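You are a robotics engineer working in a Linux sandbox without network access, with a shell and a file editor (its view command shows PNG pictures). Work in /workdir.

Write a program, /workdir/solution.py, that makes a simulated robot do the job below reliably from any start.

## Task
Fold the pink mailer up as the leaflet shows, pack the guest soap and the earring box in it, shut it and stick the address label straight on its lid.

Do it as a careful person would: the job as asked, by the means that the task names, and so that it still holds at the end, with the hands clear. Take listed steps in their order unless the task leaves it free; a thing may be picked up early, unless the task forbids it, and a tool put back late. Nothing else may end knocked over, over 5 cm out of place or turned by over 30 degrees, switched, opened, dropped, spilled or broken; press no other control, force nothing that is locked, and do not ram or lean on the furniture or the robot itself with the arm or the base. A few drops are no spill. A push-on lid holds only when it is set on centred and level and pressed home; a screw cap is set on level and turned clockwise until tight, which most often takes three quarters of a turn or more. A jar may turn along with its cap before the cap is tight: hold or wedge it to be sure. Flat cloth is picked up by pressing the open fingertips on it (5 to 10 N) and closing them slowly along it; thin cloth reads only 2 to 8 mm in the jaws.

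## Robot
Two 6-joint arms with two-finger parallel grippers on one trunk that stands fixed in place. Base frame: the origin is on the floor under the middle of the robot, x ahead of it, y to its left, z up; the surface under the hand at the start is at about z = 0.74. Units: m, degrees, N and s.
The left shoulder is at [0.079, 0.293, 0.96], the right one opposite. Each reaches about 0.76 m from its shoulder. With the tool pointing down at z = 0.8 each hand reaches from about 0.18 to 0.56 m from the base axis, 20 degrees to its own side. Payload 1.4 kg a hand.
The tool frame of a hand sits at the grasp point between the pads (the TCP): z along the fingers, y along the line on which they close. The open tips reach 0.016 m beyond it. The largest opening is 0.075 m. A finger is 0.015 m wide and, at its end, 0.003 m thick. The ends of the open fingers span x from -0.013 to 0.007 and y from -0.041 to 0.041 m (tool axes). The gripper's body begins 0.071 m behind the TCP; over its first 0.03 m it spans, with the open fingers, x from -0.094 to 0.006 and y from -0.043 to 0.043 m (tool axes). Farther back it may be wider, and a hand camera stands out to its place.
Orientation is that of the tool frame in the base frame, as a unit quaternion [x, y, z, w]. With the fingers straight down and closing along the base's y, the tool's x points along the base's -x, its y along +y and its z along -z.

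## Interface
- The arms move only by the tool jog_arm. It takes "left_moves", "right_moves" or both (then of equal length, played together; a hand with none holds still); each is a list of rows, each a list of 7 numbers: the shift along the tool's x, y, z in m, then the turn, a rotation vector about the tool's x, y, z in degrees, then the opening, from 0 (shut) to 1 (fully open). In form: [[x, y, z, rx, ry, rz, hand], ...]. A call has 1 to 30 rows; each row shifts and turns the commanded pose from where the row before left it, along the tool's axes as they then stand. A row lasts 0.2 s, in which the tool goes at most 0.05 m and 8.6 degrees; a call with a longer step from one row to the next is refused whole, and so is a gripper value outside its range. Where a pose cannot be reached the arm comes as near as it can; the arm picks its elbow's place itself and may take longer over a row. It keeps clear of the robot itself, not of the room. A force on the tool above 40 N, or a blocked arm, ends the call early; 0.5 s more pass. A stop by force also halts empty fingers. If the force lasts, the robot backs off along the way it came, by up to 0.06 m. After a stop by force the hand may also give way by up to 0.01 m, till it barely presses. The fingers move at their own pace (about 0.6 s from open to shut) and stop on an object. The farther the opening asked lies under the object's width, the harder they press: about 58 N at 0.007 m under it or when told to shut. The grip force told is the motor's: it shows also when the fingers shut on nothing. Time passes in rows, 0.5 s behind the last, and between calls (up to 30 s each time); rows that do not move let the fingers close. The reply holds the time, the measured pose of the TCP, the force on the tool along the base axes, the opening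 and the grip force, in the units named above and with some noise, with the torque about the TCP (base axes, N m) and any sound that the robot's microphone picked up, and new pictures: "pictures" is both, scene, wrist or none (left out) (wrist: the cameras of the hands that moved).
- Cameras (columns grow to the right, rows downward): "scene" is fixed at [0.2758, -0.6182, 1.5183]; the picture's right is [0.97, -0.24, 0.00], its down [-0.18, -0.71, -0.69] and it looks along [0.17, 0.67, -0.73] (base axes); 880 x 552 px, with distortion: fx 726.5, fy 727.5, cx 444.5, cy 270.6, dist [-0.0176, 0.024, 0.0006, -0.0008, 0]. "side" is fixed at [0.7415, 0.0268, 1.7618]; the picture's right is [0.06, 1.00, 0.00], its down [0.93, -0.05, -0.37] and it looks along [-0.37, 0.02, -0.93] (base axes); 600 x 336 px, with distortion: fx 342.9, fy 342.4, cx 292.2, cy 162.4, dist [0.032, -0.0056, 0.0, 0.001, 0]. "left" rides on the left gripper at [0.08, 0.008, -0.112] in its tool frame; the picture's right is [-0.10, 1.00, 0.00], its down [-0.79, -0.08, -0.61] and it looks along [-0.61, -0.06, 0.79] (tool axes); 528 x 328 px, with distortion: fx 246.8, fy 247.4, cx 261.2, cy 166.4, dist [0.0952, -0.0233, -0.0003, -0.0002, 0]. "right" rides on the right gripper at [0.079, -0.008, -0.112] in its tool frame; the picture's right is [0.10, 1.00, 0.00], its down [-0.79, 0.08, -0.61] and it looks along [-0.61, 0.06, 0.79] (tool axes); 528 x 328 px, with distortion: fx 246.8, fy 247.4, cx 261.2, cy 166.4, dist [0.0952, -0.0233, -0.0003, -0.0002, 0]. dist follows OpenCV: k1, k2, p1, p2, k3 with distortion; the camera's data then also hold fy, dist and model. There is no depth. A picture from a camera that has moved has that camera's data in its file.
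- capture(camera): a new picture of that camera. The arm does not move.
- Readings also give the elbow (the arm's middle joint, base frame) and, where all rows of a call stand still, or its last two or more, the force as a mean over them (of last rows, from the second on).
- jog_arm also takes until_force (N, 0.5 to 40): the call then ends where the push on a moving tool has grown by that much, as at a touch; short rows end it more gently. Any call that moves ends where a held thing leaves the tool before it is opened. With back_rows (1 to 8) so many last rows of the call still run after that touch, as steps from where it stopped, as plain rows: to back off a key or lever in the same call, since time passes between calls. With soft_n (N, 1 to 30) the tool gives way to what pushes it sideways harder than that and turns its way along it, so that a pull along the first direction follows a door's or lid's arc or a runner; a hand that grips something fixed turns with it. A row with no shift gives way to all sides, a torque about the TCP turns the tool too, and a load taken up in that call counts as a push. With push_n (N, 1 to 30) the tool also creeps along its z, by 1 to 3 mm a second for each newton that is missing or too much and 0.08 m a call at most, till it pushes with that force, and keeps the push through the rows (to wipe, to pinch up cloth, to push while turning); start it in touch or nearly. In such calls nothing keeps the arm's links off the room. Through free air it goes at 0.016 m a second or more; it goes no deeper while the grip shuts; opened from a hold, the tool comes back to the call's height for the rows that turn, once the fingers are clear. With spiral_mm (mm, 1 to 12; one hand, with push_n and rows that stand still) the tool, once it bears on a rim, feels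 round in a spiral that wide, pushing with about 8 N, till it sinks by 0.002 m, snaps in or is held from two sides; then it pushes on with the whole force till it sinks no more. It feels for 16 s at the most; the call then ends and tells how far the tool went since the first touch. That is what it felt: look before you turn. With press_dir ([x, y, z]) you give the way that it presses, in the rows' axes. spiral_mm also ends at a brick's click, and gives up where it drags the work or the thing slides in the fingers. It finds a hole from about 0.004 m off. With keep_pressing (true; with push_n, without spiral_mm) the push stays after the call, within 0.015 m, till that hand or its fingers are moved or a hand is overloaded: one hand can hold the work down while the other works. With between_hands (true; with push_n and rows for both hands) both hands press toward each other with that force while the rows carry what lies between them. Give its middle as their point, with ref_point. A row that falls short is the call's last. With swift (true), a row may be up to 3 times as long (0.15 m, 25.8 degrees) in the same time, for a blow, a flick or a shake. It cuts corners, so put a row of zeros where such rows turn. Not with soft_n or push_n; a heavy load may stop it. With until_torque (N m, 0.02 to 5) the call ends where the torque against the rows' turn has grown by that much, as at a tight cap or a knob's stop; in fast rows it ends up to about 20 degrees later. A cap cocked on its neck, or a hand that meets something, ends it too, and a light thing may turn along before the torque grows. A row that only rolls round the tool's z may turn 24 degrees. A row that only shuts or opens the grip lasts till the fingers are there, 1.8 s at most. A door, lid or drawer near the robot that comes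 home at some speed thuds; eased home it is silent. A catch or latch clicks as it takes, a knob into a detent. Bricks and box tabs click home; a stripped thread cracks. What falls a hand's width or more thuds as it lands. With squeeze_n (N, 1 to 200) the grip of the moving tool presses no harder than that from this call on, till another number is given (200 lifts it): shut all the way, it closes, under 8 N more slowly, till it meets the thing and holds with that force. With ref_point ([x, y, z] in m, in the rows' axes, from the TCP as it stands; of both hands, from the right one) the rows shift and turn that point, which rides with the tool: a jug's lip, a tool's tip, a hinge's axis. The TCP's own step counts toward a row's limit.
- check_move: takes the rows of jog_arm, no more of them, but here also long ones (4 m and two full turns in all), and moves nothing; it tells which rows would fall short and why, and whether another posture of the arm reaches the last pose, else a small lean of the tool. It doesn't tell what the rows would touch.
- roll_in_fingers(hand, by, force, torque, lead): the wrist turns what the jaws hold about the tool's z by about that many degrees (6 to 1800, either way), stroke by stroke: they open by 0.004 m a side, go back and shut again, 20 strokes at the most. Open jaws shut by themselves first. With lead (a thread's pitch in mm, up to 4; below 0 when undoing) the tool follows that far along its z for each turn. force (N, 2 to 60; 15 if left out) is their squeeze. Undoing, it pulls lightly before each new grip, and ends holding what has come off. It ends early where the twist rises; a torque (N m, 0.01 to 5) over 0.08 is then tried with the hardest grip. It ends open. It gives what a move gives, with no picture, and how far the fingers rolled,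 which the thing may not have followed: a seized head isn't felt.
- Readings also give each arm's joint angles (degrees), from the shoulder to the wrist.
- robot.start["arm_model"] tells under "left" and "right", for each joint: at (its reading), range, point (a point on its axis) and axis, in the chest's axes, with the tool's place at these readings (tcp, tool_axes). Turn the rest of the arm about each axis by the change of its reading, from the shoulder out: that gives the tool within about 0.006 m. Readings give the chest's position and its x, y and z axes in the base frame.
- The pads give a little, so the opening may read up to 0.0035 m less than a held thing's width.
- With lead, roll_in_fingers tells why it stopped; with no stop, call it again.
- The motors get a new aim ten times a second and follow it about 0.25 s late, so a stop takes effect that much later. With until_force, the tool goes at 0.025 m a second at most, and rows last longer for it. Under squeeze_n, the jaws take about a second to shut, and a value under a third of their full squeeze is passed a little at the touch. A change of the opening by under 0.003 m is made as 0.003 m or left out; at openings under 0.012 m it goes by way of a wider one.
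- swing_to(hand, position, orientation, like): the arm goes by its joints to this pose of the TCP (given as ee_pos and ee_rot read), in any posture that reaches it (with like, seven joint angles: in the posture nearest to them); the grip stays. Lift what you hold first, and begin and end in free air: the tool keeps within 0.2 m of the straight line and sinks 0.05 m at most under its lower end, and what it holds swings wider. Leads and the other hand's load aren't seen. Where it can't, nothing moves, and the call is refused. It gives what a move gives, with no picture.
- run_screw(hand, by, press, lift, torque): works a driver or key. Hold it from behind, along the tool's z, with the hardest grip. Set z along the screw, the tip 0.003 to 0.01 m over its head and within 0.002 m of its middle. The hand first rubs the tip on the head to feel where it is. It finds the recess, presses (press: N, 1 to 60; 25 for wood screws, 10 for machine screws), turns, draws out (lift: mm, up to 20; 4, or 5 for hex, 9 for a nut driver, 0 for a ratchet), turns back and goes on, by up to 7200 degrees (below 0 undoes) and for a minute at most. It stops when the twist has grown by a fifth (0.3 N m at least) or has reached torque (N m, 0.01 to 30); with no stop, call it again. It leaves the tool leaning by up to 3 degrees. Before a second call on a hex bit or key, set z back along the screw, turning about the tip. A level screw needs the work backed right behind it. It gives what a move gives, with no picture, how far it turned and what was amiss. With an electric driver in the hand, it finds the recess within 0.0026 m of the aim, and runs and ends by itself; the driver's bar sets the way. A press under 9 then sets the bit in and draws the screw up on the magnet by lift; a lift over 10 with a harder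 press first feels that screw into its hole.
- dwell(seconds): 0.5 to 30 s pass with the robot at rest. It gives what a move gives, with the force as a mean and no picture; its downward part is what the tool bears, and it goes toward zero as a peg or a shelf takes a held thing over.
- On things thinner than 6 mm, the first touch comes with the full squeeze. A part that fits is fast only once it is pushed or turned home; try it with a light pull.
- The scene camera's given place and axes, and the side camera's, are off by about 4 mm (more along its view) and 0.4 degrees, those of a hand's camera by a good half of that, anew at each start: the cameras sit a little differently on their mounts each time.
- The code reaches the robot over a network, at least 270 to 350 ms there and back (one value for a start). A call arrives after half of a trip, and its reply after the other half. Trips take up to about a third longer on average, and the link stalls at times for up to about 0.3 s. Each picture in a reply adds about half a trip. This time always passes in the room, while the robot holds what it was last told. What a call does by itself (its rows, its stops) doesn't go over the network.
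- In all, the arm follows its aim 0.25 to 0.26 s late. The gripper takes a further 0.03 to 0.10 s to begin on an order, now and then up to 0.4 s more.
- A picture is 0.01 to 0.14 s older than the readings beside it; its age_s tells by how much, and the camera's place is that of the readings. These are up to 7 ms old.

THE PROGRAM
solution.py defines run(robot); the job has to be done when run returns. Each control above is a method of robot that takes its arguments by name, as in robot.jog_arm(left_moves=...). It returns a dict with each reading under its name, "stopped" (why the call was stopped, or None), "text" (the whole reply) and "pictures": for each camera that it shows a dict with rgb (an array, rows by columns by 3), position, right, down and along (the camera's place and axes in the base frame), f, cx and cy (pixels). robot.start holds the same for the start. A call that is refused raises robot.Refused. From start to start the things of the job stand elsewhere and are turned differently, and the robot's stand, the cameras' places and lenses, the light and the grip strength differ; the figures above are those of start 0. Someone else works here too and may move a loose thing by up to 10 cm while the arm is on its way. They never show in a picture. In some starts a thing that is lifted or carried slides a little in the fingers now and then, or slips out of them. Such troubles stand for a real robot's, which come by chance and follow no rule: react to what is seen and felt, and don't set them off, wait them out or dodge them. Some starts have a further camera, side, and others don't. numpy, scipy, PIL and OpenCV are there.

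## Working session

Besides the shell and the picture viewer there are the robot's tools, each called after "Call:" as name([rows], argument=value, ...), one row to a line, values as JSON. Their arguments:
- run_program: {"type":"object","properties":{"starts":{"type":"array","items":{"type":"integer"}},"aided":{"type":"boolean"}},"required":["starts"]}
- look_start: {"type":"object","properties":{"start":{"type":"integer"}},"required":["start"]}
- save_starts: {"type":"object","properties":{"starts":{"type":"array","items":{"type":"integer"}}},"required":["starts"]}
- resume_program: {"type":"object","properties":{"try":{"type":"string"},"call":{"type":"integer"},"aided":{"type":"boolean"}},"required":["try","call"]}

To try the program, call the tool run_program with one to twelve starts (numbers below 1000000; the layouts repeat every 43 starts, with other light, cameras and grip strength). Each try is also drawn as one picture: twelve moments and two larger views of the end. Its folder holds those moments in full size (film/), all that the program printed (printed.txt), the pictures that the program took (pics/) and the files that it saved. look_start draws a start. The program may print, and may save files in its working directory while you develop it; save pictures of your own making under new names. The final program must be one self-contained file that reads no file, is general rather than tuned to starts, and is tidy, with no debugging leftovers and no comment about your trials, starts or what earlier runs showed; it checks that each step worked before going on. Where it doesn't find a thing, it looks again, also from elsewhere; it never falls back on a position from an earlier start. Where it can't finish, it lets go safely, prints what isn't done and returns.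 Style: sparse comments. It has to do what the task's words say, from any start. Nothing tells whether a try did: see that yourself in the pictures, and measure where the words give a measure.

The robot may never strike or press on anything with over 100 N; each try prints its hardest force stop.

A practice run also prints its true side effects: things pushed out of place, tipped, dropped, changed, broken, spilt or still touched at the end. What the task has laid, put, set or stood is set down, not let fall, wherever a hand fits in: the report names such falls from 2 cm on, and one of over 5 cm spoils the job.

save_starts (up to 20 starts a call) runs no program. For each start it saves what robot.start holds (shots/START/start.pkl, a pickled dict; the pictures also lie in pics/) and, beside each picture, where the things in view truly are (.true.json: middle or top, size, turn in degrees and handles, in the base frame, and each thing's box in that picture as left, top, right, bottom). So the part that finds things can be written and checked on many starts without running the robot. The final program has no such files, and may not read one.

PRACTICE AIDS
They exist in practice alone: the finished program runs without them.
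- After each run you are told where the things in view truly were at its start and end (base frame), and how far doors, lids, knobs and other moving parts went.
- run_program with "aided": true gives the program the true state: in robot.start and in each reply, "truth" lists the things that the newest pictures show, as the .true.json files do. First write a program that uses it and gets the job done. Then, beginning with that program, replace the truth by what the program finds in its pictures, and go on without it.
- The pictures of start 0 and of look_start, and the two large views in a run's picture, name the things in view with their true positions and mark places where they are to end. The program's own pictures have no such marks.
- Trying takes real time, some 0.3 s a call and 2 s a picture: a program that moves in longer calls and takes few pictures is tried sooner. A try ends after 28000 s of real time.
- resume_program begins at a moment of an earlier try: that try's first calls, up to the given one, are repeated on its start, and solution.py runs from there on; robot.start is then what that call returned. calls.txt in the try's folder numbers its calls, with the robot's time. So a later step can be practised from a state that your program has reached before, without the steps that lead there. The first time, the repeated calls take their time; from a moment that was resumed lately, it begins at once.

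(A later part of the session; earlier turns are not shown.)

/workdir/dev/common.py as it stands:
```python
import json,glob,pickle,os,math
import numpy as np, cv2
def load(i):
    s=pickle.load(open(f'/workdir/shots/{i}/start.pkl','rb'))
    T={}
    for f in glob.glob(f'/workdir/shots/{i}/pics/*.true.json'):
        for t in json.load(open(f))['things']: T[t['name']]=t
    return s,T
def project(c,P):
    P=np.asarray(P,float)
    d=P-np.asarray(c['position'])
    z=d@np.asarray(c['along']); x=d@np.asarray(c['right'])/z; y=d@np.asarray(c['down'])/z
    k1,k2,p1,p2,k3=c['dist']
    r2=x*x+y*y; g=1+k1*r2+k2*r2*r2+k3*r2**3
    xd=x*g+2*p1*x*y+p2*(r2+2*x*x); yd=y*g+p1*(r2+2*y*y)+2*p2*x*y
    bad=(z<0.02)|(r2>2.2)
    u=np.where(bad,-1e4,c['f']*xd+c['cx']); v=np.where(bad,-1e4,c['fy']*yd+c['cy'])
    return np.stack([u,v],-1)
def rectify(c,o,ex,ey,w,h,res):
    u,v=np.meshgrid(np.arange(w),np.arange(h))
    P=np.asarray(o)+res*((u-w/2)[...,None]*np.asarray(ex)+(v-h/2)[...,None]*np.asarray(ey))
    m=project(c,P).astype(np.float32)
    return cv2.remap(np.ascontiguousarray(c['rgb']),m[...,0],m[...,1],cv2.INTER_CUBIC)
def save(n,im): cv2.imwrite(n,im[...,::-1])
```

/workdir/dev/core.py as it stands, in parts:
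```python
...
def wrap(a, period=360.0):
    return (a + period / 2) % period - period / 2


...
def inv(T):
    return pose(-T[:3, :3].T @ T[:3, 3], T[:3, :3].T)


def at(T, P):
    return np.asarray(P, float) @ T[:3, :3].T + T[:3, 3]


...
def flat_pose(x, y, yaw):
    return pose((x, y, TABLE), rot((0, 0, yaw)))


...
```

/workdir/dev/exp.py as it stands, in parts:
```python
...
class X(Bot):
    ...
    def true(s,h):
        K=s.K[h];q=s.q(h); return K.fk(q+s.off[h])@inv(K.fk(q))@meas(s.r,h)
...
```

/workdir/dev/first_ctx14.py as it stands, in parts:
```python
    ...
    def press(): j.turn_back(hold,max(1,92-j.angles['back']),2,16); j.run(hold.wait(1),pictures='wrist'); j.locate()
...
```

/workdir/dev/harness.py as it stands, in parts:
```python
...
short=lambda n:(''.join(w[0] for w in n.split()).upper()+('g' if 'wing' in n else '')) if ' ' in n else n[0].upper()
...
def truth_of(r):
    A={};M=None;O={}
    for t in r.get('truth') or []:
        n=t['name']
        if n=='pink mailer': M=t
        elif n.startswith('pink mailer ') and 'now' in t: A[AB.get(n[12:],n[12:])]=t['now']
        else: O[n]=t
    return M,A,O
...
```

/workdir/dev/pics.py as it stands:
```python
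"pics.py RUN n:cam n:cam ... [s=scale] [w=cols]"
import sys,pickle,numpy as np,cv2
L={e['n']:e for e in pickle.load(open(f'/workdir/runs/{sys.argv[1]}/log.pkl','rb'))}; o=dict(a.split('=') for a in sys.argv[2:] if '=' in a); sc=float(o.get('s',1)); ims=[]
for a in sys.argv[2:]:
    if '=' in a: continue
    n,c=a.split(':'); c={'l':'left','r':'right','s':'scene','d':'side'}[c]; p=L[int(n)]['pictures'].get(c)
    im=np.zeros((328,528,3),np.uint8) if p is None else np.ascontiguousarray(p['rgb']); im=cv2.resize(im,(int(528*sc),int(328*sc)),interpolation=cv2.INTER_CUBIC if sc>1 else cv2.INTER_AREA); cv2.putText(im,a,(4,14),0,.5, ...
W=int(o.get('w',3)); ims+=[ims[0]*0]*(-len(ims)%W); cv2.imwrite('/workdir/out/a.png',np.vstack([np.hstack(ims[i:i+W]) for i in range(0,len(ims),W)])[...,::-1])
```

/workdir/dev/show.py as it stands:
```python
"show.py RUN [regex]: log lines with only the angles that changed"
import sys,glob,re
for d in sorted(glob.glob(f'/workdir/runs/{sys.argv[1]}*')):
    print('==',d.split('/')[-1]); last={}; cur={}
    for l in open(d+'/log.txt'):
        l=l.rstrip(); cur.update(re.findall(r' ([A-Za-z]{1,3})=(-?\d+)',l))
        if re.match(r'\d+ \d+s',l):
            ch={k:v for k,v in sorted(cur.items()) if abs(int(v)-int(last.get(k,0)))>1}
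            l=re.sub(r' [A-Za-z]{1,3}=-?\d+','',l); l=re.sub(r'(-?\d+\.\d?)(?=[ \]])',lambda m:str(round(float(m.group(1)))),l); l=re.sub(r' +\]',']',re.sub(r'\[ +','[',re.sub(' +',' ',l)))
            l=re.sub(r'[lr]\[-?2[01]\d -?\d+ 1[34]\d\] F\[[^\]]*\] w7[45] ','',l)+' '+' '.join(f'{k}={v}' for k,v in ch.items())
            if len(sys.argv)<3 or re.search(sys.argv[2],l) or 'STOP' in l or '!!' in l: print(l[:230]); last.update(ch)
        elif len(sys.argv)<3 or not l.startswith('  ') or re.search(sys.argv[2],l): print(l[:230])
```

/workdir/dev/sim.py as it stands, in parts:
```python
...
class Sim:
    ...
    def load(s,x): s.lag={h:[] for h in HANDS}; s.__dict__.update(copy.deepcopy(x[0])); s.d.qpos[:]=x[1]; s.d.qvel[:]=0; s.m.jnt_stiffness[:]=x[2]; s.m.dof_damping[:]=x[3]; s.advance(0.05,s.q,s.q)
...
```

```bash
cd /workdir; for s in 96 105 101; do python3 dev/show.py 055_start$s | awk '/## flaps/{f=1} f' | grep -vE 'locate:|clear:' | sed -E 's/ (soap|box)\([^)]*\)//g' | head -$([ $s = 96 ] && echo 34 || echo 24) | cut -c1-135; done
```

```text
## flaps [442.5  17.3] -99
265 656s shut_lid:638 l[-45 38 154] F[0 5 3] w52 M(-6,-3,1) L=1 T=108
266 659s shut_lid:641 l[-45 9 123] F[-1 5 5] w52 M(-6,-0,-1) L=18 T=116
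267 662s shut_lid:643 l[-45 8 123] F[0 -2 2] w46 M(-6,2,-1) L=24
268 668s shut_lid:646 l[-45 -20 83] F[-1 0 2] w0 M(-3,22,-6) STOP row 24 (left hand): the held thing left the tool; the commanded L=79 
269 670s shut_lid:651 l[-47 -13 86] F[0 0 0] w0 M(-3,22,-6) STOP row 1 (left hand): the held thing left the tool; the commanded p 
270 674s shut_lid:651 l[-47 -46 70] F[-2 -1 18] w66 M(-3,22,-6) L=82 T=97
271 676s shut_lid:652 l[-49 -50 64] F[-2 -1 22] w66 M(-3,22,-6) 
274 681s shut_lid:656 r[56 -44 70] F[9 -2 32] w0 M(-6,-5,1) L=84 T=94
275 683s shut_lid:657 r[44 -37 107] F[0 -1 -2] w0 M(-6,-5,1) 
276 686s shut_lid:658 l[-44 -58 126] F[1 0 -2] w66 M(-6,-3,0) T=96
278 690s settle:599 l[-187 -91 139] F[0 1 -1] w75 M(-6,-3,0) 
279 691s settle:599 l[-187 -91 139] F[0 0 0] w75 M(-6,-3,0) 
283 698s press_lid:669 l[-49 -38 69] F[-3 0 28] w0 r[58 -38 68] F[7 0 36] w0 M(-6,-4,1) L=88 T=90
284 701s press_lid:670 l[-46 -33 118] F[0 1 -1] w0 r[46 -33 119] F[1 1 -2] w0 M(-6,-4,1) L=83 T=95
287 711s press_lid:669 l[-50 -38 69] F[-4 -2 28] w0 r[56 -38 69] F[8 -1 33] w0 M(-6,-5,1) L=88 T=90
288 713s press_lid:670 l[-46 -33 117] F[0 -1 -2] w0 r[46 -35 119] F[0 1 -2] w0 M(-6,-5,1) L=83 T=95
TROUBLE close lid failed: it did not take ['until:870']
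## shut [471.3   8.7] -107
   plan [ 0.   9.7 -2.6] [-10.   0.   0.] [450.   0.] -90
293 724s slide:798 l[-95 -1 51] F[-6 1 4] w0 r[98 -4 51] F[7 1 7] w0 M(-5,-5,1) 
294 726s slide:805 l[-77 -48 50] F[-7 5 1] w0 r[108 10 51] F[8 -2 4] w0 M(9,-20,17) LFE=91 LI=99
295 728s slide:809 l[-92 -52 73] F[0 1 -3] w0 r[122 15 74] F[1 0 -3] w0 M(9,-21,17) 
300 737s take_label:935 l[-335 -103 171] F[0 3 0] w75 r[465 17 142] F[-3 -5 -1] w75 M(-7,-3,1) F=89
   label fit [ 0.3 -4.   0.3  0.   0.   0.5] 0.99
301 742s take_label:939 r[514 -12 79] F[-3 -2 3] w24 M(-7,-3,1) 
302 744s take_label:940 r[498 16 80] F[0 -2 1] w24 M(-7,-3,1) 
303 745s take_label:941 r[499 16 78] F[-2 -3 3] w24 M(-7,-3,1) 
304 748s take_label:943 r[499 15 76] F[1 -2 1] w0 M(-7,-3,1) label(460,22,78,27,t0) 
305 750s take_label:944 r[502 15 81] F[2 5 -16] w0 M(-7,-3,1) label(459,22,80,27,t1) feeder(437,66,38,27,t1) 
306 751s take_label:945 r[500 15 126] F[0 1 -2] w0 M(-7,-3,1) label(459,21,120,28,t25) feeder(448,58,37,28,t0) 
307 756s lay_label:951 r[52 -21 121] F[1 -1 2] w0 M(-7,-3,1) label(20,-4,104,5,t30) 
308 759s lay_label:952 r[53 -22 87] F[0 -1 3] w0 M(-7,-3,1) label(21,-2,79,1,t18) 
309 761s lay_label:953 r[52 -19 78] F[2 -2 5] w0 M(-8,1,1) label(20,2,74,1,t8) 
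## flaps [401.7 102.4] -78
231 632s shut_lid:638 l[-50 34 148] F[-1 -1 2] w52 M(-2,6,1) T=111
232 634s shut_lid:641 l[-49 4 120] F[-1 3 5] w52 M(-2,6,1) L=20 T=116
233 636s shut_lid:643 l[-47 6 121] F[-2 -4 2] w50 M(-1,8,1) 
234 642s shut_lid:646 l[-46 -20 80] F[0 0 4] w44 M(1,11,1) L=62
235 646s shut_lid:651 l[-48 -37 67] F[-5 -4 22] w66 M(-2,11,2) L=79 T=99
236 648s shut_lid:652 l[-51 -42 62] F[-6 -5 26] w66 M(-2,11,2) RWg=106
239 654s shut_lid:656 r[53 -42 66] F[-1 4 6] w0 M(-4,3,2) STOP row 17 (right hand): the force on the tool passed its limit at 4 RWg=133
TROUBLE stopped in row 17 (right hand): the force on the tool passed its limit at 40 N (the readings are from after th ['close_lid:673'
241 659s settle:599 l[-192 37 153] F[-1 -1 0] w75 r[192 -83 139] F[-1 4 0] w75 M(-4,3,2) 
242 660s settle:599 l[-192 37 153] F[0 0 0] w75 r[192 -84 140] F[-1 0 -1] w75 M(-4,3,2) 
246 667s press_lid:669 l[-55 -41 60] F[0 0 15] w0 r[54 -40 62] F[0 0 20] w0 M(-2,6,1) L=92
247 670s press_lid:670 l[-49 -33 120] F[0 0 -2] w0 r[50 -33 118] F[-1 1 -2] w0 M(-2,7,1) L=68 T=104
250 680s press_lid:669 l[-56 -38 60] F[0 0 12] w0 r[55 -40 62] F[0 -1 22] w0 M(-2,6,1) L=92
251 682s press_lid:670 l[-48 -32 120] F[1 0 -2] w0 r[49 -33 118] F[0 1 -3] w0 M(-3,6,2) L=69
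TROUBLE close lid failed: stopped in row 17 (right hand): the force on the tool passed its limit at 40 N (the readings ['until:870']
## shut [404.8 105.4] -75
wall 4091
## flaps [443.4  36.2] -102
238 642s shut_lid:638 l[-48 34 148] F[1 6 2] w52 M(-10,15,0) T=114
239 645s shut_lid:641 l[-47 4 119] F[-1 4 7] w52 M(-9,16,0) L=22 T=116
240 648s shut_lid:643 l[-47 4 119] F[-2 1 5] w48 M(-10,17,0) L=25
241 653s shut_lid:646 l[-47 -23 80] F[-2 2 3] w45 M(-8,17,-1) L=63
242 657s shut_lid:651 l[-44 -19 78] F[-1 0 19] w66 M(-6,24,-1) F=88 L=58 T=99
243 660s shut_lid:652 l[-44 -22 72] F[-1 1 24] w67 M(-6,24,-1) 
246 663s shut_lid:656 r[78 -25 109] F[7 -3 10] w0 M(-11,15,0) STOP row 8 (right hand): the force on the tool passed its limit at 54 F=9
TROUBLE stopped in row 8 (right hand): the force on the tool passed its limit at 54 N (the readings are from after the ['close_lid:673'
249 670s settle:599 l[-182 -40 153] F[0 0 0] w75 M(-11,12,-2) 
250 672s settle:599 l[-182 -40 153] F[0 0 0] w75 M(-11,12,-2) 
254 679s press_lid:669 l[-53 -43 62] F[0 1 19] w0 r[57 -40 62] F[5 -3 26] w0 M(-39,21,-2) L=41 T=112
255 682s press_lid:670 l[-50 -34 119] F[0 1 -2] w0 r[46 -33 119] F[0 0 -3] w0 M(-40,25,-3) L=27 T=100
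TROUBLE a pose lies beyond a joint's range ['close_lid:673', 'shut_lid:637', 'arrive:61', 'cross:647']
TROUBLE close lid failed: a pose lies beyond a joint's range ['until:870']
## shut [472.6  61. ] -112
wall 4001
```

```bash
cd /workdir && cat > /tmp/inb.py <<'E'
import sys,pickle; sys.path.insert(0,'/workdir/dev')
from harness import *
L=pickle.load(open(f'/workdir/runs/{sys.argv[1]}/log.pkl','rb')); last=None
for e in L:
    if int(sys.argv[2])<=e['n']<=int(sys.argv[3]):
        M,A,O=truth_of(e)
        if M is None: continue
        T=flat_pose(1000*M['centre'][0],1000*M['centre'][1],M['yaw']); o=[]
        for n in('guest soap','earring box'):
            if n in O: p=at(inv(T),1000*np.array(O[n]['centre'])); o.append(f"{n[-4:]}({p[0]:.0f},{p[1]:.0f},{p[2]:.0f},{wrap(O[n]['yaw']-M['yaw'],90):.0f},t{O[n]['tilt']})")
        s=' '.join(o)+' '+' '.join(f"{short(n)}={e['A'].get(n,0):.0f}" for n in('lid','tuck','left wing','right wing','front','back'))+' '+str(e.get('heard',''))
        if s!=last: print(e['n'],e['tag'],s)
        last=s
E
python3 /tmp/inb.py 055_start96 225 288 | awk 'NR==1||NR%4==0||/shut|press/' | cut -c1-120; python3 /tmp/inb.py 055_start105 231 251| cut -c1-120; python3 dev/pics.py 055_start96 271:l 283:l 283:r 285:l 285:r 286:s s=0.9; python3 - <<'E'
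import json,glob
t=json.load(open(glob.glob('/workdir/shots/0/pics/*scene*.true.json')[0]))['things']
for x in t:
    if x['name'] in('pink mailer lid','pink mailer tuck flap','pink mailer inside'): print({k:v for k,v in x.items() if k not in('box','centre')})
E
```

```text
225 fold_over:594 soap(-34,-12,12,0,t0)  box(28,-10,12,-2,t0) L=-2 T=110 LWg=0 RWg=0 F=91 B=90 
228 leave:604 soap(-34,-13,12,0,t0)  box(29,-12,12,-2,t0) L=-1 T=68 LWg=-0 RWg=0 F=91 B=90 
236 fold_over:594 soap(-34,-15,12,0,t0)  box(29,-13,12,-2,t0) L=-2 T=112 LWg=-0 RWg=0 F=91 B=90 
244 hold_lid:571 soap(-34,-15,12,0,t0)  box(29,-15,12,-3,t0) L=-1 T=72 LWg=-0 RWg=0 F=91 B=89 
250 chase:267 soap(-33,-15,13,0,t1)  box(29,-14,14,-3,t1) L=-1 T=72 LWg=-1 RWg=68 F=91 B=89 
254 locate:15 soap(-34,-14,13,0,t1)  box(28,-14,14,-3,t1) L=-2 T=72 LWg=2 RWg=172 F=91 B=90 
258 fold_over:598 soap(-34,-14,13,0,t2)  box(28,-13,14,-3,t2) L=-3 T=72 LWg=172 RWg=172 F=91 B=90 
265 shut_lid:638 soap(-33,-15,12,0,t0)  box(29,-14,12,-3,t0) L=1 T=108 LWg=93 RWg=103 F=91 B=90 
266 shut_lid:641 soap(-34,-14,12,1,t0)  box(28,-14,12,-3,t0) L=18 T=116 LWg=93 RWg=103 F=90 B=91 
267 shut_lid:643 soap(-34,-15,12,0,t0)  box(29,-15,12,-3,t0) L=24 T=116 LWg=93 RWg=103 F=90 B=91 
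268 shut_lid:646 soap(-33,-14,12,0,t0)  box(29,-16,12,-4,t0) L=79 T=99 LWg=93 RWg=103 F=90 B=91 
270 shut_lid:651 soap(-34,-14,12,0,t0)  box(29,-16,12,-4,t0) L=82 T=97 LWg=93 RWg=103 F=90 B=90 
271 shut_lid:652 soap(-33,-14,12,0,t0)  box(29,-16,12,-4,t0) L=82 T=96 LWg=93 RWg=103 F=90 B=90 
274 shut_lid:656 soap(-33,-14,12,0,t0)  box(29,-16,12,-4,t0) L=84 T=94 LWg=93 RWg=103 F=90 B=90 
276 shut_lid:658 soap(-34,-14,12,-1,t0)  box(28,-16,12,-4,t0) L=83 T=96 LWg=93 RWg=103 F=90 B=90 
283 press_lid:669 soap(-33,-15,12,-1,t0)  box(29,-17,12,-4,t0) L=88 T=90 LWg=93 RWg=103 F=90 B=90 
284 press_lid:670 soap(-34,-14,12,-1,t0)  box(29,-17,12,-4,t0) L=83 T=95 LWg=93 RWg=103 F=90 B=90 
287 press_lid:669 soap(-34,-14,12,-1,t0)  box(29,-17,12,-4,t0) L=88 T=90 LWg=93 RWg=103 F=90 B=90 
288 press_lid:670 soap(-34,-14,12,-1,t0)  box(29,-17,12,-4,t0) L=83 T=95 LWg=93 RWg=103 F=90 B=90 
231 shut_lid:638 soap(-39,-0,12,-3,t0)  box(46,-8,12,-13,t0) L=2 T=111 LWg=94 RWg=104 F=90 B=91 
232 shut_lid:641 soap(-39,-0,12,-3,t0)  box(47,-7,12,-13,t0) L=20 T=116 LWg=94 RWg=103 F=90 B=91 
233 shut_lid:643 soap(-39,-0,12,-3,t0)  box(47,-7,12,-13,t0) L=21 T=116 LWg=94 RWg=103 F=90 B=91 
234 shut_lid:646 soap(-40,-2,12,-3,t0)  box(46,-9,12,-13,t0) L=62 T=116 LWg=94 RWg=103 F=90 B=91 
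235 shut_lid:651 soap(-40,-2,12,-2,t0)  box(47,-9,12,-13,t0) L=79 T=99 LWg=94 RWg=104 F=90 B=91 
236 shut_lid:652 soap(-40,-2,12,-2,t0)  box(46,-8,12,-13,t0) L=80 T=99 LWg=94 RWg=106 F=90 B=91 
237 locate:15 soap(-40,-2,12,-2,t0)  box(46,-8,12,-13,t0) L=80 T=98 LWg=94 RWg=107 F=90 B=91 
238 locate:15 soap(-40,-2,12,-2,t0)  box(45,-8,12,-13,t0) L=80 T=98 LWg=94 RWg=108 F=90 B=91 
239 shut_lid:656 soap(-40,-2,12,-2,t0)  box(24,1,12,-14,t0) L=80 T=96 LWg=94 RWg=133 F=90 B=91 
240 clear:224 soap(-40,-2,12,-2,t0)  box(24,1,12,-14,t0) L=80 T=96 LWg=94 RWg=103 F=90 B=91 
246 press_lid:669 soap(-40,-2,12,-3,t0)  box(24,1,12,-14,t0) L=92 T=96 LWg=94 RWg=103 F=90 B=91 
247 press_lid:670 soap(-40,-3,12,-2,t0)  box(23,0,12,-14,t0) L=68 T=104 LWg=94 RWg=103 F=90 B=91 
250 press_lid:669 soap(-40,-3,12,-2,t0)  box(23,0,12,-14,t0) L=92 T=104 LWg=94 RWg=103 F=90 B=91 
251 press_lid:670 soap(-40,-1,12,-3,t0)  box(24,0,12,-15,t0) L=69 T=104 LWg=94 RWg=103 F=90 B=91 
{'name': 'pink mailer inside', 'top': [0.39, -0.059, 0.743], 'size': [0.142, 0.076], 'yaw': -70.0}
{'name': 'pink mailer lid', 'moves': 'turns', 'axis': [0.35, -0.94, 0.0], 'pivot': [0.491, -0.021, 0.741], 'now': -0.0, 'shut_open': [90.0, 0.0]}
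```

View /workdir/out/a.png

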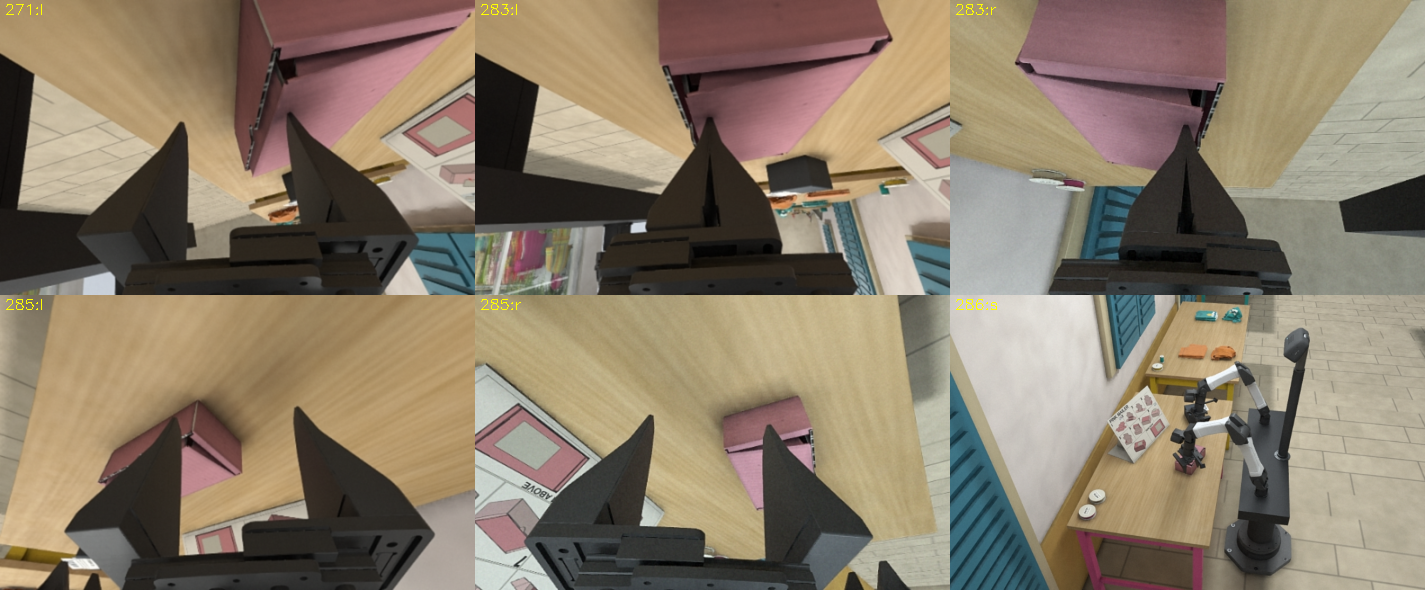

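```bash
cd /workdir
for s in 96 105 101 107; do echo == $s; python3 /tmp/inb.py 055_start$s 150 245 | grep -E 'soap\(-?[0-9]{1,2},.*box\(-?[0-9]{1,2},' | awk '{split($3,a,/[(,]/); split($4,b,/[(,]/); d=(a[2]-x)^2+(a[3]-y)^2+(b[2]-u)^2+(b[3]-v)^2; if(d>12){print $1,$2,$3,$4,$6,$7,$8; x=a[2];y=a[3];u=b[2];v=b[3]}}' | head -7; done
```

```text
== 96
196 pack:745 soap(-33,-8,12,0,t0) box(35,-1,76,-1,t3) T=0 LWg=0 RWg=0
197 put:711 soap(-33,-8,12,1,t0) box(29,-6,12,-1,t0) T=0 LWg=0 RWg=0
209 chase:267 soap(-34,-11,12,1,t0) box(29,-9,12,-1,t0) T=23 LWg=2 RWg=0
222 chase:267 soap(-33,-14,12,1,t0) box(29,-11,12,-1,t0) T=54 LWg=1 RWg=0
244 hold_lid:571 soap(-34,-15,12,0,t0) box(29,-15,12,-3,t0) T=72 LWg=-0 RWg=0
== 105
188 pack:745 soap(-35,-0,12,-1,t0) box(35,3,77,-1,t1) T=0 LWg=0 RWg=0
189 put:711 soap(-34,-1,12,-1,t0) box(31,-1,12,-1,t0) T=0 LWg=0 RWg=0
205 fold_tuck:614 soap(-32,-2,57,-3,t14) box(33,-3,44,-2,t14) T=160 LWg=-6 RWg=0
207 leave:604 soap(-38,-4,12,0,t0) box(47,-2,12,-10,t0) T=97 LWg=-0 RWg=0
208 clear:224 soap(-39,3,12,-2,t0) box(47,-3,12,-12,t0) T=97 LWg=1 RWg=0
224 fold_over:598 soap(-39,0,12,-3,t0) box(46,-6,13,-12,t0) T=95 LWg=172 RWg=172
234 shut_lid:646 soap(-40,-2,12,-3,t0) box(46,-9,12,-13,t0) T=116 LWg=94 RWg=103
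== 101
194 pack:745 soap(-33,-2,12,0,t0) box(32,6,76,-1,t1) T=0 LWg=0 RWg=-0
195 put:711 soap(-33,-3,12,0,t0) box(27,3,12,-2,t1) T=0 LWg=0 RWg=-0
210 leave:604 soap(-30,-5,59,-1,t12) box(30,1,50,-4,t12) T=164 LWg=-6 RWg=-0
213 leave:604 soap(-27,-3,12,-15,t0) box(33,-3,12,-12,t0) T=100 LWg=-0 RWg=-0
== 107
200 pack:745 soap(-31,5,12,0,t0) box(36,4,78,-1,t1) T=0 LWg=0 RWg=0
201 put:711 soap(-31,5,12,0,t0) box(31,-0,12,-1,t0) T=0 LWg=0 RWg=0
216 leave:604 soap(-28,2,57,-1,t14) box(33,-3,43,-1,t14) T=164 LWg=-6 RWg=0
219 leave:604 soap(-33,4,12,2,t0) box(32,-0,12,-1,t0) T=100 LWg=1 RWg=0
220 clear:224 soap(-33,9,12,-1,t0) box(32,1,12,-2,t0) T=100 LWg=1 RWg=0
```

```bash
cd /workdir && grep -H TROUBLE runs/055_*/log.txt | sed -E 's/runs.055_start//; s/.log.txt:TROUBLE//; s/the force on the tool passed its limit at/F/; s/\(the readings[^[]*//; s/stopped in row//' | cut -c1-135 | uniq -c | cut -c6- | awk '{k=$2; n[k]++; if(n[k]<=4) print}'
```

```text
 1 101 a pose is out of reach ['bring_blank:836', 'slide:808', 'to:69', 'joints_for:335']
 1 101  8 (right hand): F 54 N ['close_lid:673', 'shut_lid:656', 'run:195', 'play:591']
 1 101 a pose lies beyond a joint's range ['close_lid:673', 'shut_lid:637', 'arrive:61', 'cross:647']
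 1 101 close lid failed: a pose lies beyond a joint's range ['until:870']
 1 105 a pose is out of reach ['bring_blank:836', 'slide:808', 'by:98', 'to:69']
 1 105  17 (right hand): F 40 N ['close_lid:673', 'shut_lid:656', 'run:195', 'play:591']
 1 105 close lid failed:  17 (right hand): F 40 N ['until:870']
 1 107 fold wings failed: it did not take ['until:870']
 1 112 a pose is out of reach ['bring_blank:836', 'slide:808', 'to:69', 'joints_for:335']
 1 112 the blank is out of reach ['bring_blank:835']
 1 116  13 (right hand): F 40 N ['fold_front:337', 'run:195', 'play:591']
 1 116 row 7 (row 7: the arm would meet the robot's body; short by 0.013 m and 0.0 degrees) ['fold_front_ear:392', 'run:195', 'play:591']
 1 116 row 7 (row 7: the arm would meet the robot's body; short by 0.015 m and 0.0 degrees) ['fold_front_ear:392', 'run:195', 'play:591']
 1 116 row 7 (row 7: the arm would meet the robot's body; short by 0.019 m and 0.0 degrees) ['fold_front_ear:392', 'run:195', 'play:591']
 1 119 fold wings failed: it did not take ['until:870']
 1 122  3 (left hand): F 56 N ['bring_blank:836', 'slide:805', 'run:195', 'play:591']
 1 122  3 (left hand): F 62 N ['bring_blank:836', 'slide:805', 'run:195', 'play:591']
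 1 122  3 (left hand): F 69 N ['bring_blank:836', 'slide:805', 'run:195', 'play:591']
 1 122  3 (left hand): F 61 N ['bring_blank:836', 'slide:805', 'run:195', 'play:591']
 1 87 a pose is out of reach ['bring_blank:836', 'slide:808', 'to:69', 'joints_for:335']
 1 87  5 (right hand): F 42 N ['fold_back_ear:301', 'run:195', 'play:591']
 1 87  15 (right hand): F 40 N ['build_walls:545', 'roll_side:480', 'run:195', 'play:591']
 2 89 the guest soap is not in the fingers ['pack:87', 'pack:739', 'take:703', 'check_hold:708']
 1 89 pack failed: the guest soap is not in the fingers ['until:870']
 1 89 a place is out of reach ['fold_wings:618', 'hold_lid:569', 'arrive:61', 'cross:645']
 1 89 fold wings failed: a place is out of reach ['until:870']
 1 93 row 10 (row 10: the arm would meet the robot's body; short by 0.006 m and 0.0 degrees) ['bring_blank:836', 'slide:798', 'run:195', '
 1 93 row 9 (row 9: the arm would meet the robot's body; short by 0.003 m and 0.0 degrees) ['bring_blank:836', 'slide:798', 'run:195', 'pl
 1 93 row 11 (row 11: the arm would meet the robot's body; short by 0.003 m and 0.0 degrees) ['bring_blank:836', 'slide:798', 'run:195', '
 1 93 row 12 (row 12: the arm would meet the robot's body; short by 0.006 m and 0.0 degrees) ['bring_blank:836', 'slide:798', 'run:195', '
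 1 94  3 (right hand): F 45 N ['bring_blank:836', 'slide:805', 'run:195', 'play:591']
 2 94  3 (right hand): F 47 N ['bring_blank:836', 'slide:805', 'run:195', 'play:591']
 1 94  3 (right hand): F 45 N ['bring_blank:836', 'slide:805', 'run:195', 'play:591']
 1 94  3 (right hand): F 48 N ['bring_blank:836', 'slide:805', 'run:195', 'play:591']
 1 96 fold tuck failed: it did not take ['until:870']
 1 96 close lid failed: it did not take ['until:870']
```

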